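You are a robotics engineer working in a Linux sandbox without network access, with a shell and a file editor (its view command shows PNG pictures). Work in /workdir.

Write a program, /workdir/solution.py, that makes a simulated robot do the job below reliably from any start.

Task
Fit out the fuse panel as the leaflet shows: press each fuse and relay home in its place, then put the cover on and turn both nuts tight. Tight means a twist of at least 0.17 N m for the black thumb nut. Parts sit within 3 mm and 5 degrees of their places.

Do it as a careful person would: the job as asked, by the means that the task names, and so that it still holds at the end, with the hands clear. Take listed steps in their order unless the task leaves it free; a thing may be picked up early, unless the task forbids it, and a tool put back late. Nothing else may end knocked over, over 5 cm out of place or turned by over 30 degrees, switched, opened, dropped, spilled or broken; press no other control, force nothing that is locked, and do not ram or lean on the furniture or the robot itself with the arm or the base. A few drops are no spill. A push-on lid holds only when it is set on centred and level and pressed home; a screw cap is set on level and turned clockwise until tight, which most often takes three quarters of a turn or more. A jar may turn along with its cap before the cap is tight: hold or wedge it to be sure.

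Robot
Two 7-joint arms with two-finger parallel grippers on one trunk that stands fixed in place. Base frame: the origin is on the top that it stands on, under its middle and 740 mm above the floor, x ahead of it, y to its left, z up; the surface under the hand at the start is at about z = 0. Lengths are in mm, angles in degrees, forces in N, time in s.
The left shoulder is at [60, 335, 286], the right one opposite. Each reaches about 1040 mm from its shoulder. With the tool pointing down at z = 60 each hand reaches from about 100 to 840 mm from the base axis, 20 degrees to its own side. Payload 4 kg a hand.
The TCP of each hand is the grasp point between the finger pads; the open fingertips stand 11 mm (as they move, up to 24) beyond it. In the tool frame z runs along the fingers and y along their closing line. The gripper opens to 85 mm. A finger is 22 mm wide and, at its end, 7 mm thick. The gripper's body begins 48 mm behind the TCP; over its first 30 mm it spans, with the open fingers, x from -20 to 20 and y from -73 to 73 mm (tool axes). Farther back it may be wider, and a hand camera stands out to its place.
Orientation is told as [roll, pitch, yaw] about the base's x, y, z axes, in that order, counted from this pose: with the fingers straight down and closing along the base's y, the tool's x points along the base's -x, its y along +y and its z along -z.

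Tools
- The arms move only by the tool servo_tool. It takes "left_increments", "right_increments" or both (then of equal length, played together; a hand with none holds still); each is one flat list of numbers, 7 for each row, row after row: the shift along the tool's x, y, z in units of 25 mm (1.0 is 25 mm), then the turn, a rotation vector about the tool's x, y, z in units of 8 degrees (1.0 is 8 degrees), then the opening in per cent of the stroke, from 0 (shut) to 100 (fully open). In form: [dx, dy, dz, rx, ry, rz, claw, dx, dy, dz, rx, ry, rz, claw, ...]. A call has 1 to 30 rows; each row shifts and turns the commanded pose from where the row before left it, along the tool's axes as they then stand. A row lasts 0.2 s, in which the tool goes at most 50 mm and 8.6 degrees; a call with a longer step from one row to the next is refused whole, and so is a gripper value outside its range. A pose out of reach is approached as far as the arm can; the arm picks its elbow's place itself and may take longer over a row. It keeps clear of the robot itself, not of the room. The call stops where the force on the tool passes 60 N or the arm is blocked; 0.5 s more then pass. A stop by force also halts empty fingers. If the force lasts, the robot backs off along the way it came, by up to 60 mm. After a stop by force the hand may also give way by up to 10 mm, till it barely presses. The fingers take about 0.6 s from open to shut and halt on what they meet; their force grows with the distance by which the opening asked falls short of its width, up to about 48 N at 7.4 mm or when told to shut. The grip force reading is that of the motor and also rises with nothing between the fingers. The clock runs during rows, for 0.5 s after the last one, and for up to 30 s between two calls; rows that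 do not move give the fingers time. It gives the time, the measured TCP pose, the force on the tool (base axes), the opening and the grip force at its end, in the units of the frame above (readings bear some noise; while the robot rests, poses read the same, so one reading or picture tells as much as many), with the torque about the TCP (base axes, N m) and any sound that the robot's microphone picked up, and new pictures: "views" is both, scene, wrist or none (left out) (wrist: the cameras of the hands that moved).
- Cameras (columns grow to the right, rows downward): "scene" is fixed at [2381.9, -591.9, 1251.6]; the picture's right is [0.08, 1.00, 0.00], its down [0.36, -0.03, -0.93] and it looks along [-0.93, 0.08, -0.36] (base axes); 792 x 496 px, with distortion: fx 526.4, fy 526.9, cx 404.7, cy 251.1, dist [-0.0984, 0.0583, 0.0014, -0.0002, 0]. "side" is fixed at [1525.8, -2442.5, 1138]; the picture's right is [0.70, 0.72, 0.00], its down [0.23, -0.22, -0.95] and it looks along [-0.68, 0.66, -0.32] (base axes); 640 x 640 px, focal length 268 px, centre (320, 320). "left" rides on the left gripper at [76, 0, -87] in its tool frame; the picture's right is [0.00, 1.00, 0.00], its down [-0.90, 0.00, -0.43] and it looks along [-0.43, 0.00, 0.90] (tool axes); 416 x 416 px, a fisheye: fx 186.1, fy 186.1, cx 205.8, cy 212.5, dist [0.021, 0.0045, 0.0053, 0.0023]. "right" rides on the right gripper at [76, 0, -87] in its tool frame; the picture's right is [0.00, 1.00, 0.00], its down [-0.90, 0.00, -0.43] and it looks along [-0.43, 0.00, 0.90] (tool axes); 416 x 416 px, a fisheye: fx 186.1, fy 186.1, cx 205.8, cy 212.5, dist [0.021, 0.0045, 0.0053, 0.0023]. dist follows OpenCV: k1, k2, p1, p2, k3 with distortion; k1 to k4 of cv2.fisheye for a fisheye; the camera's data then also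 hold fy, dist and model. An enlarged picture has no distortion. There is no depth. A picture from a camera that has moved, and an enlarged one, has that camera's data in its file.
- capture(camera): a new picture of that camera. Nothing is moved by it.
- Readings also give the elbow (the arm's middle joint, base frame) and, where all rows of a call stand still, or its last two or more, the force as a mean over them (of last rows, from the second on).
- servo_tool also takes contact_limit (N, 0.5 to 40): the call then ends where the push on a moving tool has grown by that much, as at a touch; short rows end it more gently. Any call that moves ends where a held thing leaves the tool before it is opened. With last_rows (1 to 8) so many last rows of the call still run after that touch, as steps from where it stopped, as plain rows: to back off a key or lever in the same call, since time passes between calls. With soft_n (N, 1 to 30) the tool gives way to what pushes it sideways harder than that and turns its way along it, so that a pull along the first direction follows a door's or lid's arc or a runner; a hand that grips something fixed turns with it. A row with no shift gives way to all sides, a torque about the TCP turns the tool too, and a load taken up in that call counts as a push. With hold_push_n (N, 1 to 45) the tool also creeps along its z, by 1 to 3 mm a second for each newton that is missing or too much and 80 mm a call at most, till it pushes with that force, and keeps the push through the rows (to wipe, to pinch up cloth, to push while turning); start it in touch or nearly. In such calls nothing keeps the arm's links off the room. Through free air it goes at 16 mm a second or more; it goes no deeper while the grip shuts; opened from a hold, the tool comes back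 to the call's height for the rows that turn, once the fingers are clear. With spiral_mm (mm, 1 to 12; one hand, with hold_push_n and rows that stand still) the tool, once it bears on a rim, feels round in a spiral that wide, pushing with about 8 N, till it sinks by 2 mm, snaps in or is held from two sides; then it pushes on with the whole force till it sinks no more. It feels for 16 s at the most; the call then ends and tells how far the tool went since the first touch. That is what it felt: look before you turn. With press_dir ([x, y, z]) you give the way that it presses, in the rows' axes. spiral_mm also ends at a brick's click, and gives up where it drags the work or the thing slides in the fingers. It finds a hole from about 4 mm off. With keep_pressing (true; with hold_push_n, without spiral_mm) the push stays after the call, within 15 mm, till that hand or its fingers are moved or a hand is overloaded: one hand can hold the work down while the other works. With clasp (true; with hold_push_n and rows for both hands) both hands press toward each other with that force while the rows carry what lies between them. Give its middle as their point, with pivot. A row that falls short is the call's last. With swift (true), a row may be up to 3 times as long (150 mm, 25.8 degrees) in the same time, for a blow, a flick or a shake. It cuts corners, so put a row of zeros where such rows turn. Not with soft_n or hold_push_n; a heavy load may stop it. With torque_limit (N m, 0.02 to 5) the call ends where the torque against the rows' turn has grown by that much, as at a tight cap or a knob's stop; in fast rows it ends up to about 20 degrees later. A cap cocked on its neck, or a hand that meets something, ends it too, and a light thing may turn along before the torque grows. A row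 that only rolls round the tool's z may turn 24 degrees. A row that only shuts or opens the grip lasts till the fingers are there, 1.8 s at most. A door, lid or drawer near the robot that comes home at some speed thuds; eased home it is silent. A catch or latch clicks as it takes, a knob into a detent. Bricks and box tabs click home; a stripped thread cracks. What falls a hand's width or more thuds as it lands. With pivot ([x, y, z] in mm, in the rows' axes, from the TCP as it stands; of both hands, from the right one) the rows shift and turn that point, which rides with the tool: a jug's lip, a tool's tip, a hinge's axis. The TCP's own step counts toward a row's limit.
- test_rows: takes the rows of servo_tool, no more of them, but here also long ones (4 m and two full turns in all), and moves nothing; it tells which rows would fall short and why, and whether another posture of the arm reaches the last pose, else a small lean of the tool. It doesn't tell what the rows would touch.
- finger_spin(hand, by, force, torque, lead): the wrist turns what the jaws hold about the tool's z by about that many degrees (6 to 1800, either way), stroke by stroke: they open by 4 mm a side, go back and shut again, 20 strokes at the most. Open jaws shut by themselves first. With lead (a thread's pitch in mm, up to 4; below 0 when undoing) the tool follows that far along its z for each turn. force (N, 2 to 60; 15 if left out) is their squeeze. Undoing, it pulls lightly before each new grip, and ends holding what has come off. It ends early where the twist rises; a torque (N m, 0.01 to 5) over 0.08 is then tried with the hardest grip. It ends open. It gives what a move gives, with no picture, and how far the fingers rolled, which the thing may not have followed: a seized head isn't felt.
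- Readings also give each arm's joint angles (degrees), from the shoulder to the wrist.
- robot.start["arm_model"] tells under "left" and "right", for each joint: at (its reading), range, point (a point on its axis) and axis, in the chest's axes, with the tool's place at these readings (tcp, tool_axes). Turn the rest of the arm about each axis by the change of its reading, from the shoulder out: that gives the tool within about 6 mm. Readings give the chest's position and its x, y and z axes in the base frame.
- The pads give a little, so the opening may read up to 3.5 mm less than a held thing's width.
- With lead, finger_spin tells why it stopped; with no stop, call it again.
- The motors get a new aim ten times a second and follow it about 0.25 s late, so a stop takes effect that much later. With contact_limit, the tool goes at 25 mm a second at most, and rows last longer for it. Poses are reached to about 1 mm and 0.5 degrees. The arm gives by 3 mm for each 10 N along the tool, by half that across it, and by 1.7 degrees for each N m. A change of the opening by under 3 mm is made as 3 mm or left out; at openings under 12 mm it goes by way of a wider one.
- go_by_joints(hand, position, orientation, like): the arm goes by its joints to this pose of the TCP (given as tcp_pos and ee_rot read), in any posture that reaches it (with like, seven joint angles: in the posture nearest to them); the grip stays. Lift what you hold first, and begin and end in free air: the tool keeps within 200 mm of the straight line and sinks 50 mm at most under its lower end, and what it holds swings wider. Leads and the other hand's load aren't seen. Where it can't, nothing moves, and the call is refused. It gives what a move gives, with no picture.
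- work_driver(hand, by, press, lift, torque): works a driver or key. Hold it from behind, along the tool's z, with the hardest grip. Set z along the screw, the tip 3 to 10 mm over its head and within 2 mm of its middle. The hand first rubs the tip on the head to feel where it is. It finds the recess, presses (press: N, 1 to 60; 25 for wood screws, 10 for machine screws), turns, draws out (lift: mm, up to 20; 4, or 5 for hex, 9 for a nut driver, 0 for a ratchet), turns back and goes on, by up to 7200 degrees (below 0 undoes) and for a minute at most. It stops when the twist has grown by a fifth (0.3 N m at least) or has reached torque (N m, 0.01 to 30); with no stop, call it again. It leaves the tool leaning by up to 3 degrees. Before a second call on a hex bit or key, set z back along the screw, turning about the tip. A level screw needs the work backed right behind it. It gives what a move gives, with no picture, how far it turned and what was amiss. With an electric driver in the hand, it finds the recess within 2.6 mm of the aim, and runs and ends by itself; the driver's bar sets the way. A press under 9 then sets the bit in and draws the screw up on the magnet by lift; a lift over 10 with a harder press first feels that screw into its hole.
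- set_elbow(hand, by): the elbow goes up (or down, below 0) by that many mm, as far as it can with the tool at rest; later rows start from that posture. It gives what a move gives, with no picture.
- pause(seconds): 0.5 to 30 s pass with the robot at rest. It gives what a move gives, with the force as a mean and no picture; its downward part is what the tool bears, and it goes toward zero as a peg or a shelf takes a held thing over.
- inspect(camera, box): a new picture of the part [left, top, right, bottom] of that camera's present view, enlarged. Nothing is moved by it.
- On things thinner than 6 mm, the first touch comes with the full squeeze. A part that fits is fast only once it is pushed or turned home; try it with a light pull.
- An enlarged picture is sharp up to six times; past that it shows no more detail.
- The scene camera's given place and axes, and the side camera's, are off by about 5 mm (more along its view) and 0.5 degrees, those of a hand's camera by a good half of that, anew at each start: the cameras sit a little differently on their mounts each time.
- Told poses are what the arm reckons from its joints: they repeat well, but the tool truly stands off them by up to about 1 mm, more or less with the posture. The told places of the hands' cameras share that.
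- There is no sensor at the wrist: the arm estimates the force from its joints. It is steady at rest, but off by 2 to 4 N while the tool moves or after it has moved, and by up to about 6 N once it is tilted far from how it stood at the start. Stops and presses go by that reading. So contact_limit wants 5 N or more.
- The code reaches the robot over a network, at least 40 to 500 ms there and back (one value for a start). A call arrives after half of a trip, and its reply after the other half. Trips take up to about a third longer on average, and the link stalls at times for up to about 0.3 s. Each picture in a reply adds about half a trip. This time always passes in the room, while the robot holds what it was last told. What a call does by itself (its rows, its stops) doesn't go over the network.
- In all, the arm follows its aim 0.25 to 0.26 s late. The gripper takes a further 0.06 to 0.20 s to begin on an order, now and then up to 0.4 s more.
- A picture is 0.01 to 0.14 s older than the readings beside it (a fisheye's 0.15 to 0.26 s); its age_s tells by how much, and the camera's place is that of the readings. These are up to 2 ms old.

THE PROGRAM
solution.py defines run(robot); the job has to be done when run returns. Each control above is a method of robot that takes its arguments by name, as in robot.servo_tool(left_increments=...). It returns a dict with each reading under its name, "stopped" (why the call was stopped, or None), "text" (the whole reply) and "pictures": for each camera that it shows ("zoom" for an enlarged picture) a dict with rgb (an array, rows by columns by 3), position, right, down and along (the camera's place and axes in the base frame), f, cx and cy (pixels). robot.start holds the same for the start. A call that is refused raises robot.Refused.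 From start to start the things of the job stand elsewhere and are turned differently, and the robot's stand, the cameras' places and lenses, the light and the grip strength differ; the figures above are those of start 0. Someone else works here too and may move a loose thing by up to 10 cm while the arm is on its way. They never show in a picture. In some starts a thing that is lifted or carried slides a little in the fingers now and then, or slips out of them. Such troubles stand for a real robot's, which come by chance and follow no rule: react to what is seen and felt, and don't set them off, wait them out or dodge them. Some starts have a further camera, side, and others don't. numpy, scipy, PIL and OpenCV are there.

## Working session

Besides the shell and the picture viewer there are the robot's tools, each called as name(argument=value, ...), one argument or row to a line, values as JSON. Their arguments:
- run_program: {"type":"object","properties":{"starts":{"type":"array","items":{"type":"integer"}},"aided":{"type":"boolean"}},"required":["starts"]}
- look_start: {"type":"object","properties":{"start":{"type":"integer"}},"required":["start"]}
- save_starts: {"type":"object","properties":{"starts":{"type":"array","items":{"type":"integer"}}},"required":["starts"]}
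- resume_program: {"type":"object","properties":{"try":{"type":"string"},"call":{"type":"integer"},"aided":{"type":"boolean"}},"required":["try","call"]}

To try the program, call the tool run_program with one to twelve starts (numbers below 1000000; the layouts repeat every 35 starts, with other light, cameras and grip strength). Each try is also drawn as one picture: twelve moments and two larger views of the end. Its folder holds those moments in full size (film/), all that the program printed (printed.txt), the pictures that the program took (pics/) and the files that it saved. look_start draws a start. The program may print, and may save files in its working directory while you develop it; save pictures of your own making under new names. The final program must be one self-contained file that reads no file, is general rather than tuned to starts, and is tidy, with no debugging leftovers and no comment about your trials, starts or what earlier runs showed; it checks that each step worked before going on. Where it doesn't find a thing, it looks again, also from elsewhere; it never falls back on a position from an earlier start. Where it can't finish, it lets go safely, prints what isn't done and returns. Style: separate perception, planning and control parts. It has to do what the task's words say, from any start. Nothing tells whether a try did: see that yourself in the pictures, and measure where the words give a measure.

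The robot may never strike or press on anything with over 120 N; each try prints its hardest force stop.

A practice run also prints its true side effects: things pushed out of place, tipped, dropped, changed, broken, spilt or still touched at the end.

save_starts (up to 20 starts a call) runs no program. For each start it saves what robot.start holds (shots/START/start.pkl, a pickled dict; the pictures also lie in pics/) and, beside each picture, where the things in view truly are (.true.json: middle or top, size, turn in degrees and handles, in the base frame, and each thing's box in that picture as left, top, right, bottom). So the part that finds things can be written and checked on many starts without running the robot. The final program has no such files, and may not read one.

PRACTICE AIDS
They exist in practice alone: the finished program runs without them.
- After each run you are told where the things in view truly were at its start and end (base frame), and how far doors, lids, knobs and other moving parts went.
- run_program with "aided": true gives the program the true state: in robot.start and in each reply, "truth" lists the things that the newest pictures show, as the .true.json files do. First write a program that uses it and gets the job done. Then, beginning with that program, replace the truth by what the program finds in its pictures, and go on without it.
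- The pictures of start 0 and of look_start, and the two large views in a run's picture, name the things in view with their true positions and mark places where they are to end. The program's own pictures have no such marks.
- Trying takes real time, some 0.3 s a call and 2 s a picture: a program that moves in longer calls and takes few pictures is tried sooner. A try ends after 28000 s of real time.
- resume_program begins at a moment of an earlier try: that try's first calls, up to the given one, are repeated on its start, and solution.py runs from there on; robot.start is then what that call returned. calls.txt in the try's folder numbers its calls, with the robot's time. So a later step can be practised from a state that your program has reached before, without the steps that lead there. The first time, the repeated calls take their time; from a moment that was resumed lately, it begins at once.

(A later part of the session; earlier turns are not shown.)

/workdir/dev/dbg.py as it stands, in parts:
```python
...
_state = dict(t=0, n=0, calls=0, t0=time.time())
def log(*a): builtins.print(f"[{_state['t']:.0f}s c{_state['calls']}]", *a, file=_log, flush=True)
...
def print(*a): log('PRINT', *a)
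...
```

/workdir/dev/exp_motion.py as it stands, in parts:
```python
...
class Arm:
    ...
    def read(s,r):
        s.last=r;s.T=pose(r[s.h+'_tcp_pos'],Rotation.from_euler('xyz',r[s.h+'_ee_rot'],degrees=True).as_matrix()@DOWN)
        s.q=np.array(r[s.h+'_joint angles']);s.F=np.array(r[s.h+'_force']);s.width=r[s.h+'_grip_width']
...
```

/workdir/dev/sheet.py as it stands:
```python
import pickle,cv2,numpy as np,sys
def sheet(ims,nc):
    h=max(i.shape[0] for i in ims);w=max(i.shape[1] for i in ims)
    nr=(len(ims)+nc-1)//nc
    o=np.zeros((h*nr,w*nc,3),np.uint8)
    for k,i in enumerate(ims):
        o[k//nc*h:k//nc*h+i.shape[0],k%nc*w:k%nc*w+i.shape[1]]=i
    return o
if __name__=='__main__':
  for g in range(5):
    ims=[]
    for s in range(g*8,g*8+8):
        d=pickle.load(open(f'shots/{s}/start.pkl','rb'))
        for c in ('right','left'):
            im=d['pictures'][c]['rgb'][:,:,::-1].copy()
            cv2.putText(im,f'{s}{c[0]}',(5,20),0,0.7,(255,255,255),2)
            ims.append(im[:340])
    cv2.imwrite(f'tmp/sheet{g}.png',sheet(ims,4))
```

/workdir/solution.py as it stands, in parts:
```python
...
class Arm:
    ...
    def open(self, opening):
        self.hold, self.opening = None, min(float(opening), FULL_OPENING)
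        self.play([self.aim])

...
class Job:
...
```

```bash
cd /workdir && cat dev/src/f_job.py dev/dbg.py dev/u.py dev/ed.py dev/build.sh
```

```text
# ======================================================================================
# Control: the steps of the job
# ======================================================================================

SURE = 0.4  # the score from which a sighting is believed
HOVER = 60.0


class Job:
    def __init__(self, robot):
        self.arms = self.right, self.left = Arm(robot, "right"), Arm(robot, "left")
        self.scene = Scene()
        self.surveys = 0

    def other(self, arm):
        return self.left if arm is self.right else self.right

    # ---- Getting about

    def way(self, arm, goal, hold=None):
        hold = hold or arm.hold
        load = hold.T @ hold.kind.form.boxes if hold else np.zeros((0, 4, 4))
        opening = hold.width if hold else max(arm.opening, arm.width)
        return find_way(arm.chain, arm.T, arm.joints, goal, opening, load, self.scene.obstacles())

    def travel(self, arm, goals, rest=0):
        """Go to the first of the goals to which there is a free way. Returns its number."""
        for number, goal in enumerate(goals[:12]):
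            if way := self.way(arm, goal):
                arm.move(*way, rest=rest)
                return number
        raise Setback(f"no free way for the {arm.side} arm")

    def park(self, arm):
        """Take the arm out of the other's way, into a posture from which it reaches well."""
        home = pose((380, 370 * arm.sign, 345), tool_axes(90 * arm.sign))
        if apart(arm.T, home)[0] > 20:
            arm.move(*(self.way(arm, home) or [shifted(arm.T, HOVER * Z), home]))

    def use(self, arm):
        self.park(self.other(arm))
        return arm

    # ---- Looking

    def watcher(self, point, swap=False):
        """The arm whose camera is to look at a point: the one on that side, unless it is dazzled."""
        arm = self.left if (point[1] > self.scene.panel[1, 3] + 10) != swap else self.right
        return self.use(min(self.arms, key=lambda arm: arm.grey.max()) if arm.grey.max() > 235 else arm)

    def go_to_see(self, arm, target, offset):
        self.travel(arm, vantages(arm.chain, arm.T, target, np.array(offset), self.scene.obstacles()), rest=2)

    def calibrate(self, arm):
        """Find the panel, and from it where this arm's camera sits on its mount."""
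        self.use(arm)
        for about in np.array([(530, -60, 0), (640, -60, 0), (420, -60, 0), (530, 50, 0), (530, -170, 0)], float):
            self.go_to_see(arm, about, (-50, 60 * arm.sign, 320))
            panel, score = find_panel(arm.look(about, 210), about)
            if score < 0.3:
                continue
            panel, views = at_height(panel, 0), []
            inward = unit((arm.chain.shoulder - panel[:3, 3]) * (X + Y))
            for yaw, height, back in ((0, 190, 20), (0, 100, 0), (90, 120, 60), (180, 110, 90), (270, 120, 60)):
                spots = panel[:3, 3] + height * Z + np.outer([back, back + 30], inward)
                self.travel(arm, pose(spots, tool_axes(yaw * arm.sign)), rest=2)
                views.append(arm.look(panel[:3, 3] + SOCKET_HEIGHT * Z, 88))
            mount, panel, misfit = calibrate(views, panel)
            if misfit < 0.6:
                if self.scene.panel is None:
                    self.scene.panel = panel
                arm.mount, arm.base = mount, self.scene.panel @ inverse(panel)
                arm.T, arm.aim = arm.base @ arm.T, arm.base @ arm.aim
                return
        raise Setback("the fuse panel is not to be seen")

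    def find_leaflet(self):
        for swap in (False, True):
            middle = np.array([500, self.scene.panel[1, 3] + 230, 0])
            arm = self.watcher(middle, swap)
            self.go_to_see(arm, middle, (0, -190, 330))
            self.scene.leaflet = find_leaflet([arm.look(middle + x * X, 150) for x in (-220, 0, 200)], self.scene.panel)
            if self.scene.leaflet is not None:
                return

    def survey(self):
        """Look the whole table over for the things that are still wanted, each time from elsewhere."""
        scene, sighted = self.scene, []
        floor, kinds = scene.floor(), [kind for kind in LEAFLET if scene.wanted(kind)]
        aside = 70 * min(self.surveys, 1) * turn(Z, 135 * self.surveys) @ X
        self.surveys += 1
        for y, rows in ((70, (20, 160, 300)), (-190, (-110, -250, -380))):
            arm = self.watcher((0, y, 0))
            for x, columns in ((190, (90, 230)), (440, (370, 510)), (720, (650, 790, 930))):
                self.go_to_see(arm, np.array([x, y, 0]), aside + 300 * Z)
                for tile in grid(columns, rows, [10]):
                    view = arm.look(tile, 100)
                    points = floor[view.pixels(floor)[2]]
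                    sighted += [thing for kind in kinds if kind.form is not COVER for thing in spot(view, kind, points)]
            for kind in kinds:
                if kind.form is COVER:
                    sighted += spot_cover(arm.look(np.array([860, y, 30]), 280), kind, floor[floor[:, 2] == 0])
        studs = (scene.panel @ STUDS)[:, :2, 3]
        scene.sighted = distinct([thing for thing in sighted
                                  if thing.kind.form is not NUT or length(thing.T[:2, 3] - studs).min() > 15])

    def examine(self, thing, swap=False):
        """Look at a sighted thing closely, from three sides."""
        target, radius = thing.T[:3, 3], thing.kind.form.radius + 18
        arm, views = self.watcher(target, swap), []
        arm.opening = FULL_OPENING
        for side in spins(3)[:, :3, 0]:
            self.go_to_see(arm, target, (125 + 0.7 * radius) * (Z - 0.45 * side))
            views.append(arm.look(target, radius))
        return locate(thing, views)

    def find(self, kind, passed_over):
        """A loose thing of the kind, measured closely; those passed over come last."""
        for _ in range(4):
            sighted = [thing for thing in self.scene.sighted if thing.kind is kind][:self.scene.wanted(kind) + 1]
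            sighted.sort(key=lambda thing: sum(length((thing.T - T)[:3, 3]) < 20 for T in passed_over)
                         + 9 * (thing.score < SURE))
            for thing in sighted:
                seen = self.examine(thing)
                self.scene.replace(thing, seen if seen.score > SURE else None)
                if seen.score > SURE:
                    return seen
            self.survey()
        raise Setback(f"no {kind.name} is to be seen")

    def check_hold(self, arm, slack, twins=spins(1)):
        """Measure how the thing sits between the jaws."""
        kind, T = arm.hold.kind, arm.T @ arm.hold.T
        view = arm.look(T[:3, 3], kind.form.radius + 6)
        seen, score = refine(kind.form.shape, kind.colour, T, [view], slack, arm.T[:3, :3], twins)
        if score > 0.2:
            arm.hold.T = inverse(arm.T) @ seen

    # ---- Handling

    def pick(self, thing, seat):
        def detour(number, hold):
            arm, above = self.arms[number], pose(seat[:3, 3] + (HOVER + 20) * Z, DOWN)
            direct = (hold.upright and arm.chain.reaches(above)
                      or hold.passable and self.other(arm).chain.reaches(above))
            return 8 * (not direct) + np.clip(arm.sign * (self.scene.panel[1, 3] + 10 - thing.T[1, 3]) / 50, 0, 3)

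        form = thing.kind.form
        options = grasps(thing, [arm.chain for arm in self.arms], self.scene.obstacles(thing), detour)
        for number, T, opening, hold in itertools.islice(options, 30):
            arm = self.arms[number]
            arm.opening = opening
            if self.way(arm, T @ pose(-HOVER * Z)):
                break
        else:
            raise Setback(f"the fingers have no room round the {thing.kind.name}")
        self.travel(self.use(arm), [T @ pose(-HOVER * Z)], rest=2)
        view = arm.look(thing.T[:3, 3], form.radius + 10)
        seen, score = refine(form.shape, thing.kind.colour, thing.T, [view], [1.5, 1.5, 0.1, 0.1, 0.1, 0.5])
        if score < 0.15 and arm.grey.max() < 235:
            raise Setback(f"the {thing.kind.name} is no longer where it was")
        T = shifted(T, (seen - thing.T)[:3, 3])
        depth = fingertip(opening) - place(hold.T @ form.boxes[0], cuboid(1, 1, 1))[:, 2].min() + 4
        arm.settle(T @ pose(-depth * Z), fingertip(opening) * Z, tolerance=(opening - hold.width) / 10)
        if arm.feel(depth * T[:3, 2], 8, step=4) and apart(arm.T, T)[0] > 3.5:
            raise Setback(f"the fingers met something beside the {thing.kind.name}")
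        hold.T = shifted(hold.T, (inverse(arm.T) @ T)[:3, 3] * (X + Z))
        arm.shut(hold)
        arm.move(shifted(arm.aim, 30 * (Z - T[:3, 2])))
        self.scene.replace(thing)

    def set_down(self, arm):
        """Lay the held thing on a free spot, from where it can be taken in a better way."""
        hold = arm.hold
        chains = [other.chain for other in self.arms] if hold.kind.form in SOCKETS else [self.right.chain]
        spots = set_downs(hold, arm.T, arm.chain, chains, self.scene.obstacles())
        T = spots[self.travel(arm, shifted(spots, 40 * Z))]
        arm.move(shifted(T, 8 * Z))
        arm.feel(-16 * Z, 6)
        self.scene.replace(None, Thing(hold.kind, arm.T @ hold.T))
        arm.open(hold.width + 12)
        arm.move(arm.aim @ pose(-HOVER * Z))

    def hand_over(self, giver, seat):
        """Pass the held part to the other hand, which takes it by its head."""
        taker, form = self.other(giver), giver.hold.kind.form
        obstacles = self.scene.obstacles()
        stations = grid([400, 470], [self.scene.panel[1, 3] - 130], [90, 140])
        for giving, taking, hold in handovers(giver.hold, giver.sign, stations):
            taker.opening = hold.width + 16
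            hovers = shifted(seatings(hold, seat, obstacles), HOVER * Z) @ inverse(hold.T)
            if (self.way(giver, giving) and self.way(taker, taking @ pose(-150 * Z))
                    and any(self.way(taker, T) for T in hovers)):
                break
        else:
            return self.set_down(giver)
        self.travel(giver, [giving], rest=2)
        before = giver.hold.T
        self.check_hold(giver, [2, 0.2, 1.5, 5 if form is FLASHER else 0.5, 4, 1],
                        spins({FUSE: 1, RELAY: 4, FLASHER: 24}[form]))
        roll = pose(R=swing(before[:3, 2], giver.hold.T[:3, 2]) @ before[:3, :3])
        taking = giver.T @ shifted(roll, giver.hold.T[:3, 3]) @ inverse(hold.T)
        self.travel(taker, [taking @ pose(-150 * Z)])
        taker.move(taking @ pose(-26 * Z))
        if taker.feel(26 * taking[:3, 2], 9, step=4) and apart(taker.T, taking)[0] > 4:
            raise Setback("the hands met at the hand-over")
        hold.T = inverse(taker.T) @ giver.T @ giver.hold.T
        hold.T[1, 3] = 0
        taker.shut(hold)
        giver.open(giver.hold.width + 12)
        giver.move(giver.aim @ pose(-45 * Z), rest=2)
        giver.look(place(taker.T, hold.T[:3, 3]), 36)
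        giver.move(giver.aim @ pose(-90 * Z))
        self.park(giver)

    def fetch(self, kind, seat, passed_over):
        """Get a thing of the kind into a hand that can take it to the seat. Returns that arm."""
        for _ in range(4):
            thing = self.find(kind, passed_over)
            passed_over.append(thing.T)
            self.pick(thing, seat)
            arm = self.right if self.right.hold else self.left
            above = pose(seat[:3, 3] + (HOVER + 20) * Z, DOWN)
            if arm.hold.upright and arm.chain.reaches(above):
                return arm
            if arm.hold.passable and self.other(arm).chain.reaches(above):
                self.hand_over(arm, seat)
                if self.other(arm).hold:
                    return self.other(arm)
            else:
                self.set_down(arm)
        raise Setback(f"no good hold on the {kind.name}")

    def bring(self, arm, seat):
        """Hold the thing over its seat. Returns the seat in the heading that was reached."""
        seats = seatings(arm.hold, seat, self.scene.fixed())
        return seats[self.travel(arm, shifted(seats, HOVER * Z) @ inverse(arm.hold.T), rest=2)]

    def plug_in(self, arm, seat):
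        """Press the held fuse or relay home."""
        def proud():
            return (arm.T @ hold.T - seat)[2, 3]

        hold, form = arm.hold, arm.hold.kind.form
        seat = self.bring(arm, seat)
        mouth = at_height(seat, SOCKET_HEIGHT)
        seen, score = refine(SOCKETS[form], None, mouth, [arm.look(mouth[:3, 3], 30)], [1.5, 1.5, 0.05, 0.05, 0.05, 0.1])
        if score > SURE:
            seat = shifted(seat, (seen - mouth)[:3, 3])
        self.check_hold(arm, [1.5, 0.3, 1.5, 0.5, 2, 0.5])
        arm.settle(shifted(seat, (form.stroke + 3) * Z) @ inverse(hold.T), place(hold.T, 24 * Z))
        arm.feel(-(form.stroke + 10) * Z, 10)
        if proud() > form.stroke - 2.5:
            arm.feel_round(4, 12)
        if proud() > form.stroke - 2.5:
            raise Setback(f"the {hold.kind.name} did not find its socket")
        arm.feel(-45 * Z, 40, step=2.5)
        if proud() > 2.5:
            raise Setback(f"the {hold.kind.name} did not go home")
        arm.open(hold.width + 5)
        arm.move(shifted(arm.T, HOVER * Z), rest=2)
        arm.look(seat[:3, 3], 36)

    def recover(self):
        """Get both hands free and clear after a setback."""
        for arm in self.arms:
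            if arm.hold and arm.width < arm.hold.width - 5:
                arm.hold = None
        for arm in sorted(self.arms, key=lambda arm: arm.hold is not None):
            if arm.T[2, 3] < 200:
                if not arm.hold:
                    arm.open(arm.width + 6)
                arm.aim = arm.T
                arm.move(arm.T @ pose(-HOVER * Z))
            if arm.hold:
                self.set_down(self.use(arm))

    def fit(self, kind, seat):
        passed_over = []
        for _ in range(4):
            try:
                arm = self.fetch(kind, seat, passed_over)
                self.plug_in(arm, seat)
                self.scene.seated.append(Thing(kind, seat))
                return True
            except Setback as setback:
                print(f"Trying again: {setback}.")
                self.recover()
        return False

    def prepare(self):
        for arm in self.arms:
            arm.move(at_height(arm.T, 345))
        for arm in self.arms:
            self.calibrate(arm)
        self.find_leaflet()
        self.survey()

    def work(self):
        for kind in LEAFLET:
            for seat in (self.scene.panel @ kind.seats)[len(kind.seats) - self.scene.wanted(kind):]:
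                if kind.form in SOCKETS:
                    self.fit(kind, seat)


def run(robot):
    job = Job(robot)
    job.prepare()
    job.work()
# ---------------------------------------------------------------- development only
import pickle, time, builtins, traceback
_log = open('log.txt', 'w')
np.set_printoptions(precision=2, suppress=True, linewidth=200)
_state = dict(t=0, n=0, calls=0, t0=time.time())
def log(*a): builtins.print(f"[{_state['t']:.0f}s c{_state['calls']}]", *a, file=_log, flush=True)
_note, _look = Arm.note, Arm.look
def _note2(self, reply):
    _note(self, reply); _state['t'] = reply['t']; _state['calls'] += reply is not self.robot.start
    ex = [l[:230] for l in reply['text'].split('\n') if l and not l.startswith(('left_', 'right_', 'chest', 't:')) and 'joints allow' not in l]
    if ex and reply is not self.robot.start: log('   TEXT', self.side, ex)
def _look2(self, target, radius):
    v = _look(self, target, radius); _state['calls'] += 1; v.n = _state['n']; _state['n'] += 1
    with open('views.pkl', 'ab') as f: pickle.dump(dict(n=v.n, T=v.T, f=v.f, centre=v.centre, grey=self.grey, side=self.side, tool=self.T, target=np.array(target), radius=radius, width=self.width), f)
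    return v
Arm.note, Arm.look = _note2, _look2
def keep(tag, **k):
    with open('events.pkl', 'ab') as f: pickle.dump(dict(tag=tag, **k), f)
_init = Arm.__init__
def _init2(self, robot, side):
    if side not in robot.start['pictures']: robot.start['pictures'][side] = robot.capture(camera=side)['pictures'][side]; _state['calls'] += 1
    _init(self, robot, side)
Arm.__init__ = _init2
def print(*a): log('PRINT', *a)
def _fmt(x):
    if isinstance(x, Arm): return x.side[0].upper()
    if isinstance(x, Thing): return f"<{x.kind.name} {x.T[:3,3].round(1)} up{x.T[2,:3]} s={x.score:.2f}>"
    if isinstance(x, Kind): return x.name
    if isinstance(x, Hold): return f"hold{x.T[:3,3].round(1)}z{x.T[:3,2]}w{x.width}"
    if isinstance(x, np.ndarray): return str(x[:3, 3].round(1)) if x.shape == (4, 4) else str(x.round(1)) if x.size < 8 else '..'
    if isinstance(x, (list, tuple)): return '..'
    return f'{x:.1f}' if isinstance(x, float) else str(x)
def _trace(cls, name, before=False):
    f = getattr(cls, name)
    def g(self, *a, **k):
        if before: log(name.upper(), *map(_fmt, a))
        r = f(self, *a, **k)
        if not before: log('  ', name, *map(_fmt, a), '->', _fmt(r), *((_fmt(self), self.T[:3, 3].round(1), 'F', self.force, 'w', self.width) if cls is Arm else ()))
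        return r
    setattr(cls, name, g)
for _n in ('pick', 'set_down', 'hand_over', 'plug_in', 'recover', 'survey', 'put_cover', 'screw_on', 'drag'):
    if hasattr(Job, _n): _trace(Job, _n, True)
for _n in ('feel', 'feel_round', 'shut', 'settle'): _trace(Arm, _n)
_SHAPES = [k.form.shape for k in LEAFLET] + list(SOCKETS.values()) + [PANEL] + [globals().get('STUD')]
_refine, _locate, _calibrate, _fit = refine, locate, calibrate, Job.fit
def refine(shape, colour, T, views, slack, axes=np.eye(3), twins=spins(1)):
    S, s = _refine(shape, colour, T, views, slack, axes, twins)
    log('   refine v', views[0].n, difference(S, T) @ np.kron(np.eye(2), axes), f'{s:.2f}')
    keep('refine', shape=_SHAPES.index(shape), colour=colour, T=T, views=[v.n for v in views], slack=slack, axes=axes, twins=twins, S=S, s=s)
    return S, s
def locate(thing, views):
    r = _locate(thing, views); log('   locate v', views[0].n, f'{thing.score:.2f}', thing.T[:2, 3].round(), _fmt(r))
    keep('locate', shape=LEAFLET.index(thing.kind), T=thing.T, views=[v.n for v in views], S=r.T, s=r.score); return r
def calibrate(views, panel):
    m, P, e = _calibrate(views, panel); log('cal', difference(m, np.eye(4)), P[:3, 3], f'{heading(P[:3, 0]):.2f} {e:.2f}'); return m, P, e
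def _dump(job):
    f = lambda L: [(LEAFLET.index(t.kind), t.T, t.score) for t in L]
    return dict(arms=[(a.mount, a.base, a.grey, a.aim, a.opening) for a in job.arms], panel=job.scene.panel, leaflet=job.scene.leaflet, sighted=f(job.scene.sighted), seated=f(job.scene.seated))
def _restore(job, d):
    f = lambda L: [Thing(LEAFLET[k], T, s) for k, T, s in L]
    for a, v in zip(job.arms, d['arms']): a.mount, a.base, a.grey, a.aim, a.opening = v; a.T = a.base @ a.T
    job.scene = Scene(d['panel'], d['leaflet'], f(d['sighted']), f(d['seated'])); job.surveys = 1
def _fit2(self, kind, seat):
    log('==== FIT', kind.name, seat[:3, 3].round(1), f"real {time.time() - _state['t0']:.0f}", *(a.joints.round() for a in self.arms)); keep('state', calls=_state['calls'], **_dump(self))
    return _fit(self, kind, seat)
Job.fit = _fit2
import json,glob,cv2,numpy as np,os,sys,pickle
sys.path.insert(0,'/workdir/dev')
from sheet import sheet
def load(f):
    p=json.load(open(f[:-4]+'.json'));p={k:(np.array(v,float) if isinstance(v,list) else v) for k,v in p.items()}
    p['rgb']=cv2.imread(f)[:,:,::-1].copy();p['file']=f;return p
def zooms(d): return [load(f) for f in sorted(glob.glob(d+'/pics/*_zoom.png'),key=lambda f:int(os.path.basename(f).split('_')[0]))]
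def proj(p,X):
    q=(np.array(X,float)-p['position'])@np.array([p['right'],p['down'],p['along']]).T
    return q[...,:2]/q[...,2:]*p['f']+[p['cx'],p['cy']]
def ortho(ps,x0,x1,y0,y1,s=1.5,z=5):
    X,Y=np.meshgrid(np.arange(x0,x1,1/s),np.arange(y1,y0,-1/s));P=np.dstack([X,Y,X*0+z])
    o=np.zeros(X.shape+(3,),np.uint8);best=np.full(X.shape,1e9)
    for p in ps:
        uv=proj(p,P).astype(np.float32);ok=(uv>1).all(-1)&(uv<414).all(-1)
        d=np.hypot(X-p['position'][0],Y-p['position'][1])+2e5/p['f'];ok&=d<best
        im=cv2.remap(p['rgb'][:,:,::-1],uv,None,cv2.INTER_LINEAR);o[ok]=im[ok];best[ok]=d[ok]
    return o
def survey_dir(s): return sorted(glob.glob(f'/workdir/runs/00[5-8]_start{s}'))[-1]
def truth(s):
    T={}
    for f in glob.glob(f'/workdir/shots/{s%35}/pics/*.true.json'):
        for t in json.load(open(f))['things']: T[(t['name'],tuple(t['centre']))]=t
    return list(T.values())
from scipy.spatial.transform import Rotation as Rot
def cR(p): return np.array([p['right'],p['down'],p['along']])
def cal(p,v):
    q=dict(p);R=Rot.from_rotvec(v[3:6]).as_matrix()@cR(p);q['right'],q['down'],q['along']=R;q['position']=p['position']+cR(p).T@v[:3];return q
def p9(n,panel=True):
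    p=cal(pickle.load(open(f'/workdir/runs/009_start0/{n}.pkl','rb')),np.load('/workdir/tmp/cal9.npy'))
    if panel:
        R=Rot.from_euler('z',-0.2,degrees=True).as_matrix()
        p['position']=(p['position']-[579.85,-40.04,0])@R
        for k in ('right','down','along'): p[k]=p[k]@R
    return p
def ray(p,uv): return np.r_[(np.array(uv)-[p['cx'],p['cy']])/p['f'],1]@cR(p)
def atz(p,uv,z,ax=2): r=ray(p,uv);return p['position']+r*(z-p['position'][ax])/r[ax]
def boxe(x0,x1,y0,y1,z0,z1):
    V=np.array([[x,y,z] for x in(x0,x1) for y in (y0,y1) for z in (z0,z1)],float)
    return [(V[a],V[a|b]) for a in range(8) for b in (1,2,4) if not a&b]
def circ(x,y,z,r):
    a=np.linspace(0,2*np.pi,25);P=np.c_[x+r*np.cos(a),y+r*np.sin(a),a*0+z];return list(zip(P[:-1],P[1:]))
def over(p,E,s=1.5,col=(255,0,255)):
    im=cv2.resize(p['rgb'][:,:,::-1],None,fx=s,fy=s,interpolation=cv2.INTER_CUBIC)
    im=(255*(im/255)**.75).astype(np.uint8);o=im.copy()
    for a,b in E:
        uv=((proj(p,[a,b])+.5)*s-.5)*16
        if np.abs(uv).max()<1e6: cv2.line(o,tuple(uv[0].astype(int)),tuple(uv[1].astype(int)),col,1,cv2.LINE_AA,4)
    return cv2.addWeighted(im,.5,o,.5,0)
np.set_printoptions(precision=2,suppress=True,linewidth=160)
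def tri(*obs):
    A=0;b=0
    for p,uv in obs:
        r=ray(p,uv);r/=np.linalg.norm(r);M=np.eye(3)-np.outer(r,r);A=A+M;b=b+M@p['position']
    return np.linalg.solve(A,b)
def draw(view,items,s=1.0,txt=None):
    import lib
    im=np.clip(view.image*135,0,255).astype(np.uint8)[:,:,::-1];im=cv2.resize(im,None,fx=s,fy=s,interpolation=cv2.INTER_CUBIC if s>=1 else cv2.INTER_AREA)
    for shape,T in items:
        P,n,off,ins=view.match(shape,T[None]);uv=(view.project(P[0])+.5)*s-.5
        for q,o in zip(uv,lib.length(off[0])):
            if np.abs(q).max()<3000: cv2.circle(im,tuple((q*16).astype(int)),int(16*max(.8,min(s,1.3))),(255,255,0) if o<.6 else (255,0,255),-1,cv2.LINE_AA,4)
    if txt: cv2.putText(im,txt,(3,13),0,.42,(0,0,0),3);cv2.putText(im,txt,(3,13),0,.42,(255,255,255),1)
    return im
def edgeim(view):
    im=np.clip(view.image*100,0,255).astype(np.uint8)[:,:,::-1].copy();at,_=view.edges;im[at[:,1],at[:,0]]=(255,255,0);return im
def V(p,grey=(150,150,140)):
    import lib
    return lib.View(p,lib.pose(p['position'],Rot.from_matrix(cR(p).T).as_matrix()),grey)
def sub(f,*pairs):
    f='/workdir/dev/src/'+f+'.py' if '/' not in f else f
    s=open(f).read()
    for a,b in zip(pairs[::2],pairs[1::2]):
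        if isinstance(a,tuple):
            assert s.count(a[0])==1,(s.count(a[0]),a[0]);i=s.index(a[0]);j=s.index(a[1],i+1) if a[1] else len(s);s=s[:i]+b+s[j:]
        else:
            assert s.count(a)==1,(s.count(a),a);s=s.replace(a,b)
    open(f,'w').write(s)
#!/bin/sh
# usage: build.sh out [extra files]
cd /workdir; out=$1; shift; cat dev/src/*.py "$@" > $out
```

View /workdir/start0/pics/000_right.png

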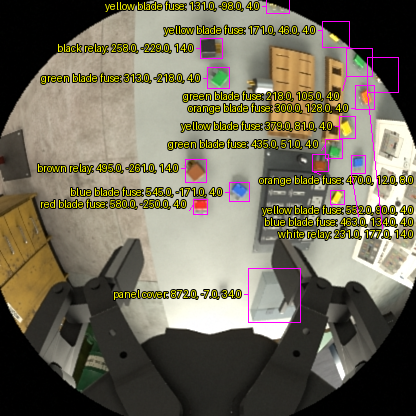

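```bash
cd /workdir && cat >> dev/dbg.py <<'EOF'
_run = run
def run(robot):
    try: _run(robot)
    except BaseException:
        log(traceback.format_exc()); builtins.print(traceback.format_exc()[-300:])
EOF
cat > dev/short.py <<'EOF'
_fit3 = Job.fit
def _fit4(self, kind, seat):
    _state['fits'] = _state.get('fits', 0) + 1
    if _state['fits'] > 6: raise SystemExit
    return _fit3(self, kind, seat)
Job.fit = _fit4
EOF
dev/build.sh solution.py dev/dbg.py dev/short.py; python3 -c "import ast;ast.parse(open('solution.py').read())"
```

```text
(no output)
```

run_program(
  starts=[0,2,5],
)

```text
start 0: the program ran to its end; ended at 150 s after 114 calls; force stops 0; side effects: fp relay brown is still touched; picture: runs/015_start0/film.png
truly, at the start (base frame, mm): panel cover middle [872.0, -7.0, 34.0], turned -2.0 degrees; yellow blade fuse middle [171.0, 46.0, 4.0], turned 63.0 degrees; yellow blade fuse middle [131.0, -98.0, 4.0], turned 5.0 degrees; yellow blade fuse middle [379.0, 81.0, 4.0], turned -53.0 degrees; yellow blade fuse middle [552.0, 90.0, 4.0], turned -111.0 degrees; green blade fuse middle [313.0, -218.0, 4.0], turned -127.0 degrees; green blade fuse middle [435.0, 51.0, 4.0], turned -5.0 degrees; green blade fuse middle [218.0, 105.0, 4.0], turned -25.0 degrees; orange blade fuse middle [470.0, 12.0, 8.0], turned -180.0 degrees; orange blade fuse middle [300.0, 128.0, 4.0], turned -53.0 degrees; red blade fuse middle [580.0, -250.0, 4.0], turned 2.0 degrees; blue blade fuse middle [545.0, -171.0, 4.0], turned -37.0 degrees; blue blade fuse middle [463.0, 134.0, 4.0], turned 12.0 degrees; brown relay middle [495.0, -261.0, 14.0], turned -140.0 degrees; white relay middle [231.0, 177.0, 14.0], turned -53.0 degrees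; black relay middle [258.0, -229.0, 14.0], turned 95.0 degrees
truly, at the end (base frame, mm): panel cover middle [872.0, -7.0, 34.0], turned -2.0 degrees; yellow blade fuse middle [171.0, 46.0, 4.0], turned 63.0 degrees; yellow blade fuse middle [131.0, -98.0, 4.0], turned 5.0 degrees; yellow blade fuse middle [379.0, 81.0, 4.0], turned -53.0 degrees; yellow blade fuse middle [552.0, 90.0, 4.0], turned -111.0 degrees; green blade fuse middle [313.0, -218.0, 4.0], turned -127.0 degrees; green blade fuse middle [435.0, 51.0, 4.0], turned -5.0 degrees; green blade fuse middle [218.0, 105.0, 4.0], turned -25.0 degrees; orange blade fuse middle [470.0, 12.0, 8.0], turned -180.0 degrees; orange blade fuse middle [300.0, 128.0, 4.0], turned -53.0 degrees; red blade fuse middle [580.0, -250.0, 4.0], turned 2.0 degrees; blue blade fuse middle [545.0, -171.0, 4.0], turned -37.0 degrees; blue blade fuse middle [463.0, 134.0, 4.0], turned 12.0 degrees; brown relay middle [514.0, 12.0, 103.0], turned 90.0 degrees; white relay middle [231.0, 177.0, 14.0], turned -53.0 degrees; black relay middle [258.0, -229.0, 14.0], turned 95.0 degrees
e "solution.py", line 1312, in set_down
    T = spots[self.travel(arm, shifted(spots, 40 * Z))]
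              ~~~~~~~~~~~^^^^^^^^^^^^^^^^^^^^^^^^^^^^^
  File "solution.py", line 1167, in travel
    raise Setback(f"no free way for the {arm.side} arm")
<run_path>.Setback: no free way for the left arm

start 2: the program ran to its end; ended at 373 s after 236 calls; force stops 0; side effects: fp relay white is still touched; picture: runs/015_start2/film.png
truly, at the start (base frame, mm): panel cover middle [881.0, -75.0, 34.0], turned -175.0 degrees; yellow blade fuse middle [345.0, 97.0, 4.0], turned 121.0 degrees; yellow blade fuse middle [226.0, -47.0, 4.0], turned 179.0 degrees; yellow blade fuse middle [527.0, -248.0, 4.0], turned -127.0 degrees; yellow blade fuse middle [653.0, -202.0, 4.0], turned -91.0 degrees; green blade fuse middle [166.0, 71.0, 4.0], turned -152.0 degrees; green blade fuse middle [296.0, -144.0, 4.0], turned 23.0 degrees; green blade fuse middle [284.0, -226.0, 4.0], turned 85.0 degrees; orange blade fuse middle [460.0, 122.0, 4.0], turned 105.0 degrees; orange blade fuse middle [157.0, -76.0, 4.0], turned -72.0 degrees; red blade fuse middle [137.0, -19.0, 4.0], turned 147.0 degrees; blue blade fuse middle [534.0, 79.0, 4.0], turned 109.0 degrees; blue blade fuse middle [620.0, 118.0, 4.0], turned -57.0 degrees; brown relay middle [346.0, -261.0, 14.0], turned 80.0 degrees; white relay middle [447.0, -251.0, 14.0], turned -14.0 degrees; black relay middle [196.0, 131.0, 14.0], turned -138.0 degrees
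truly, at the end (base frame, mm): panel cover middle [881.0, -75.0, 34.0], turned -175.0 degrees; yellow blade fuse middle [345.0, 97.0, 4.0], turned 121.0 degrees; yellow blade fuse middle [226.0, -47.0, 4.0], turned 179.0 degrees; yellow blade fuse middle [527.0, -248.0, 4.0], turned -127.0 degrees; yellow blade fuse middle [653.0, -202.0, 4.0], turned -91.0 degrees; green blade fuse middle [166.0, 71.0, 4.0], turned -152.0 degrees; green blade fuse middle [296.0, -144.0, 4.0], turned 23.0 degrees; green blade fuse middle [284.0, -226.0, 4.0], turned 85.0 degrees; orange blade fuse middle [460.0, 122.0, 4.0], turned 105.0 degrees; orange blade fuse middle [157.0, -76.0, 4.0], turned -72.0 degrees; red blade fuse middle [137.0, -19.0, 4.0], turned 147.0 degrees; blue blade fuse middle [534.0, 79.0, 4.0], turned 109.0 degrees; blue blade fuse middle [620.0, 118.0, 4.0], turned -57.0 degrees; brown relay middle [514.0, 12.0, 32.0], turned 0.0 degrees; white relay middle [399.0, -132.0, 129.0], turned -90.0 degrees; black relay middle [196.0, 131.0, 14.0], turned -138.0 degrees
e "solution.py", line 1312, in set_down
    T = spots[self.travel(arm, shifted(spots, 40 * Z))]
              ~~~~~~~~~~~^^^^^^^^^^^^^^^^^^^^^^^^^^^^^
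  File "solution.py", line 1167, in travel
    raise Setback(f"no free way for the {arm.side} arm")
<run_path>.Setback: no free way for the left arm

start 5: the program ran to its end; ended at 881 s after 549 calls; force stops 0; side effects: none; picture: runs/015_start5/film.png
truly, at the start (base frame, mm): panel cover middle [873.0, 52.0, 34.0], turned -73.0 degrees; yellow blade fuse middle [460.0, 43.0, 9.0], turned 90.0 degrees; yellow blade fuse middle [225.0, 139.0, 4.0], turned -58.0 degrees; yellow blade fuse middle [634.0, 94.0, 4.0], turned 176.0 degrees; yellow blade fuse middle [403.0, -241.0, 4.0], turned -23.0 degrees; green blade fuse middle [732.0, -170.0, 4.0], turned -84.0 degrees; green blade fuse middle [455.0, -105.0, 8.0], turned -178.0 degrees; green blade fuse middle [346.0, 106.0, 4.0], turned 102.0 degrees; orange blade fuse middle [665.0, -174.0, 4.0], turned -157.0 degrees; orange blade fuse middle [535.0, 84.0, 4.0], turned 99.0 degrees; red blade fuse middle [329.0, -230.0, 4.0], turned 132.0 degrees; blue blade fuse middle [224.0, -90.0, 6.0], turned 180.0 degrees; blue blade fuse middle [474.0, -235.0, 4.0], turned 22.0 degrees; brown relay middle [523.0, -158.0, 14.0], turned -175.0 degrees; white relay middle [221.0, -21.0, 16.0], turned 158.0 degrees; black relay middle [489.0, -304.0, 14.0], turned -92.0 degrees
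truly, at the end (base frame, mm): panel cover middle [873.0, 52.0, 34.0], turned -73.0 degrees; yellow blade fuse middle [510.0, -40.0, 28.0], turned 180.0 degrees; yellow blade fuse middle [237.0, 146.0, 4.0], turned 120.0 degrees; yellow blade fuse middle [634.0, 94.0, 4.0], turned 176.0 degrees; yellow blade fuse middle [403.0, -241.0, 4.0], turned -23.0 degrees; green blade fuse middle [732.0, -170.0, 4.0], turned -84.0 degrees; green blade fuse middle [455.0, -105.0, 8.0], turned -178.0 degrees; green blade fuse middle [346.0, 106.0, 4.0], turned 102.0 degrees; orange blade fuse middle [665.0, -174.0, 4.0], turned -157.0 degrees; orange blade fuse middle [535.0, 84.0, 4.0], turned 99.0 degrees; red blade fuse middle [329.0, -230.0, 4.0], turned 132.0 degrees; blue blade fuse middle [224.0, -90.0, 6.0], turned 180.0 degrees; blue blade fuse middle [474.0, -235.0, 4.0], turned 22.0 degrees; brown relay middle [514.0, 6.0, 38.0], turned 93.0 degrees; white relay middle [275.0, 96.0, 14.0], turned -149.0 degrees; black relay middle [602.0, 12.0, 32.0], turned 0.0 degrees
File "solution.py", line 1444, in run
    job.work()
    ~~~~~~~~^^
  File "solution.py", line 1438, in work
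    self.fit(kind, seat)
    ~~~~~~~~^^^^^^^^^^^^
  File "solution.py", line 1519, in _fit4
    if _state['fits'] > 6: raise SystemExit
                           ^^^^^^^^^^^^^^^^
SystemExit
```

```bash
cd /workdir && cut -c1-220 runs/015_start0/log.txt | grep -v '^  ' ; echo; cut -c1-220 runs/015_start2/log.txt | grep -v '^  '
```

```text
[21s c15] cal [-0.81  3.27  6.93  0.19  0.05  0.07] [579.97 -40.1    0.  ] -0.08 0.23
[46s c28] cal [-0.11  1.   -2.85 -0.02 -0.15 -0.05] [579.98 -39.94   0.  ] -0.09 0.23
[56s c33] SURVEY
[99s c84] ==== FIT brown relay [514.  12.  37.] real 111 [  2.  57. -12.  34.  10.  90.  81.] [-24.   2. -17.  98.   0.  80.  97.]
[110s c90]    locate v 59 0.59 [ 499. -258.] <brown relay [ 499.  -257.9   13.9] up[-1.    0.01  0.01] s=0.64>
[110s c90] PICK <brown relay [ 499.  -257.9   13.9] up[-1.    0.01  0.01] s=0.64> [514.  12.  37.]
[114s c92]    refine v 62 [-0.14  0.09 -0.01 -0.01  0.01 -0.08] 0.63
[115s c93]    settle [ 498.7 -257.6   54.1] [ 0.   0.  22.1] -> None R [ 498.7 -257.1   53.7] F [-0.1 -1.5  0.5] w 42.4
[117s c94]    feel [  0.1  -0.1 -25.6] 8 -> False R [ 498.8 -257.6   27.8] F [ 2.1 -1.2  1.7] w 42.4
[118s c95]    shut hold[-0.1  0.  13.9]z[-1.    0.   -0.01]w28.0 -> None R [ 498.7 -257.6   27.7] F [ 2.1 -1.3  2. ] w 28.1
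[119s c96] HAND_OVER R [514.  12.  37.]
[123s c98]    refine v 63 [ -1.25  -0.12   1.25 -90.03   0.47   0.11] 0.72
[130s c101]    feel [  0.  -18.3 -18.5] 9 -> False L [ 400.1 -156.5  101.8] F [-0.1 -0.9 -0.9] w 44.5
[131s c102]    shut hold[ 0.   0.  19.7]z[ 0. -0.  1.]w28 -> None L [ 400.  -156.7  102.1] F [-2.1  0.1 -0.9] w 28.1
[137s c107] PLUG_IN L [514.  12.  37.]
[143s c109]    refine v 65 [ 0.12  0.12 -0.    0.    0.   -0.  ] 0.77
[143s c110]    refine v 66 [-0.78 -0.    1.1   0.08 -1.49 -0.05] 0.80
[144s c111]    settle [513.9  12.1  72.3] [-1.3 -0.1 44.8] -> None L [514.1  11.8  72. ] F [ 0.4 -0.3 -0.7] w 28.1
[146s c112]    TEXT left ["stopped in row 7 (left hand): the force on the tool changed by as much as was asked; the commanded pose now lies on the row's line, as far along as the tool got"]
[146s c112]    feel [ -0.   -0.  -21.5] 10 -> True L [514.6  11.3  66.6] F [ 0.8 -0.1 -0.9] w 28.1
[149s c113]    TEXT left ["stopped in row 11 (left hand): the force on the tool changed by as much as was asked; the commanded pose now lies on the row's line, as far along as the tool got"]
[149s c113]    feel [ -0.  -0. -45.] 40 -> True L [514.7  11.   66.5] F [ 1.8 -0.1 -1.5] w 28.1
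[149s c113] PRINT Trying again: the brown relay did not go home.
[149s c113] RECOVER
[150s c114] SET_DOWN L
[150s c114] Traceback (most recent call last):
<run_path>.Setback: the brown relay did not go home

During handling of the above exception, another exception occurred:

Traceback (most recent call last):
<run_path>.Setback: no free way for the left arm


[25s c15] cal [-0.37 -3.55 -0.99  0.    0.07  0.15] [580.43 -40.41   0.  ] -0.13 0.22
[54s c28] cal [ 1.55  0.63 -3.8  -0.25  0.22 -0.49] [580.36 -40.3    0.  ] 0.12 0.22
[59s c32] SURVEY
[118s c83] ==== FIT brown relay [514.5  11.7  37. ] real 131 [ 3. 57. -8. 33.  7. 91. 82.] [-23.   2. -16.  98.   0.  80.  97.]
[138s c89]    locate v 59 0.59 [ 344. -267.] <brown relay [ 344.8 -266.9   13.7] up[-1.    0.    0.01] s=0.60>
[138s c89] PICK <brown relay [ 344.8 -266.9   13.7] up[-1.    0.    0.01] s=0.60> [514.5  11.7  37. ]
[143s c91]    refine v 62 [-0.08  0.07 -0.01  0.   -0.   -0.01] 0.76
[144s c92]    settle [ 344.9 -266.9   53.9] [ 0.   0.  22.1] -> None R [ 345.  -266.4   53.5] F [0.9 1.3 0.3] w 42.4
[147s c93]    feel [ -0.1   0.  -25.6] 8 -> False R [ 344.4 -266.5   27.8] F [-0.7  1.1  1.7] w 42.4
[149s c94]    shut hold[ 0.3 -0.  14.1]z[-1.   -0.   -0.01]w28.0 -> None R [ 344.5 -266.5   28.1] F [-0.5  1.1  1.6] w 28.0
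[150s c95] HAND_OVER R [514.5  11.7  37. ]
[156s c97]    refine v 63 [-1.53  0.04  0.85  0.06  2.31  0.13] 0.78
[164s c100]    feel [ -0.2 -17.7 -19.1] 9 -> False L [ 399.9 -157.4  101.6] F [ 0.9  1.9 -0.3] w 44.8
[166s c101]    shut hold[ 0.7  0.  19.9]z[ 0. -0.  1.]w28 -> None L [ 400.  -157.3  101.9] F [0.5 1.9 1.7] w 28.0
[173s c106] PLUG_IN L [514.5  11.7  37. ]
[176s c108]    refine v 65 [ 0.22 -0.41 -0.    0.   -0.    0.  ] 0.79
[176s c109]    refine v 66 [-2.32  0.01 -1.05 -0.1   0.32  0.06] 0.65
[181s c112]    settle [514.8  13.   70.3] [-1.4  0.  42.8] -> None L [515.3  13.2  69.8] F [ 1.1 -0.6 -0.1] w 28.0
[183s c113]    TEXT left ["stopped in row 8 (left hand): the force on the tool changed by as much as was asked; the commanded pose now lies on the row's line, as far along as the tool got"]
[183s c113]    feel [ -0.   -0.  -21.5] 10 -> True L [514.4  12.6  62.2] F [ 0.6 -1.3  0.3] w 28.0
[187s c114]    TEXT left ['heard: snap', "stopped in row 13 (left hand): the force on the tool changed by as much as was asked; the commanded pose now lies on the row's line, as far along as the tool got"]
[187s c114]    feel [ -0.  -0. -45.] 40 -> True L [514.5  12.5  55.4] F [-0.1 -1.4  0.7] w 28.0
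[190s c117] ==== FIT white relay [558.5  11.6  37. ] real 193 [-47.   4. -43.  96.   3.  81.  94.] [  54.   47.   37.   80.  -30.   63. -103.]
[205s c124]    locate v 68 0.63 [ 442. -250.] <white relay [ 441.9 -250.1   14.6] up[-1.  0.  0.] s=0.55>
[205s c124] PICK <white relay [ 441.9 -250.1   14.6] up[-1.  0.  0.] s=0.55> [558.5  11.6  37. ]
[208s c126]    refine v 71 [-0.73  0.29  0.   -0.01 -0.   -0.16] 0.65
[210s c127]    settle [ 441.1 -249.9   54.8] [ 0.   0.  22.1] -> None R [ 440.8 -249.8   54. ] F [-1.   0.4  1.3] w 42.4
[212s c128]    feel [  0.    0.1 -25.5] 8 -> False R [ 441.6 -249.7   29.3] F [-1.4 -0.2  2.6] w 42.4
[214s c129] PRINT Trying again: the right jaws shut to 0.0 mm on the white relay.
[214s c129] RECOVER
[223s c137]    locate v 72 0.55 [ 442. -250.] <white relay [ 442.4 -209.2   13.6] up[ 0.87  0.4  -0.29] s=0.09>
[232s c143]    locate v 75 0.22 [ 738. -394.] <white relay [ 730.9 -367.9   13.4] up[-0.08  0.01 -1.  ] s=0.18>
[232s c143] SURVEY
[303s c201]    locate v 122 0.66 [ 406. -192.] <white relay [ 406.3 -191.7   14.3] up[-1.  0.  0.] s=0.60>
[303s c201] PICK <white relay [ 406.3 -191.7   14.3] up[-1.  0.  0.] s=0.60> [558.5  11.6  37. ]
[310s c203]    refine v 125 [-0.05  0.3  -0.   -0.   -0.01 -0.13] 0.58
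[312s c204]    settle [ 406.3 -191.4   54.5] [ 0.   0.  22.1] -> None R [ 406.1 -191.4   53.4] F [-0.8 -0.4 -0.1] w 42.4
[314s c205]    feel [  0.    0.  -25.5] 8 -> False R [ 406.2 -191.    28.3] F [-2.2  0.   2.6] w 42.4
[316s c206]    shut hold[-0.2 -0.  14. ]z[-1. -0. -0.]w28.0 -> None R [ 406.3 -191.2   28.5] F [-2.3 -0.1  2.8] w 28.0
[317s c207] HAND_OVER R [558.5  11.6  37. ]
[317s c207] SET_DOWN R
[322s c210]    TEXT right ["stopped in row 7 (right hand): the force on the tool changed by as much as was asked; the commanded pose now lies on the row's line, as far along as the tool got"]
[322s c210]    feel [ -0.  -0. -16.] 6 -> True R [ 400.3 -180.    28.9] F [-2.4 -0.2  2.5] w 28.0
[332s c218]    locate v 126 1.00 [ 400. -180.] <white relay [ 400.1 -179.9   14.2] up[-1.   -0.01  0.01] s=0.68>
[332s c218] PICK <white relay [ 400.1 -179.9   14.2] up[-1.   -0.01  0.01] s=0.68> [558.5  11.6  37. ]
[339s c220]    refine v 129 [ 0.08 -0.22 -0.    0.    0.    0.02] 0.66
[341s c221]    settle [ 400.2 -179.9   54.4] [ 0.   0.  22.1] -> None R [ 398.9 -179.9   53.6] F [-0.3 -0.3  1.5] w 41.6
[343s c222]    feel [ -0.   -0.1 -25.5] 8 -> False R [ 399.5 -180.2   28.7] F [-1.8 -0.3  1.4] w 41.6
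[344s c223]    shut hold[ 0.7 -0.  14.5]z[ 1.   -0.   -0.01]w28.0 -> None R [ 399.5 -180.4   28.6] F [-1.9 -0.5  1.9] w 28.0
[346s c224] HAND_OVER R [558.5  11.6  37. ]
[350s c226]    refine v 130 [-0.71  0.07  0.14 -0.02 -1.49  0.48] 0.25
[360s c229]    feel [ -0.2 -18.  -18.8] 9 -> False L [ 400.8 -156.   104.7] F [-0.5  1.5 -1.6] w 44.4
[361s c230]    shut hold[-0.7  0.  19.9]z[-0.  0.  1.]w28 -> None L [ 401.1 -156.   104.2] F [-0.3  0.2  0.1] w 28.0
[372s c235] PLUG_IN L [558.5  11.6  37. ]
[372s c235] PRINT Trying again: no free way for the left arm.
[372s c235] RECOVER
[373s c236] SET_DOWN L
[373s c236] Traceback (most recent call last):
<run_path>.Setback: no free way for the left arm

During handling of the above exception, another exception occurred:

Traceback (most recent call last):
<run_path>.Setback: no free way for the left arm
```

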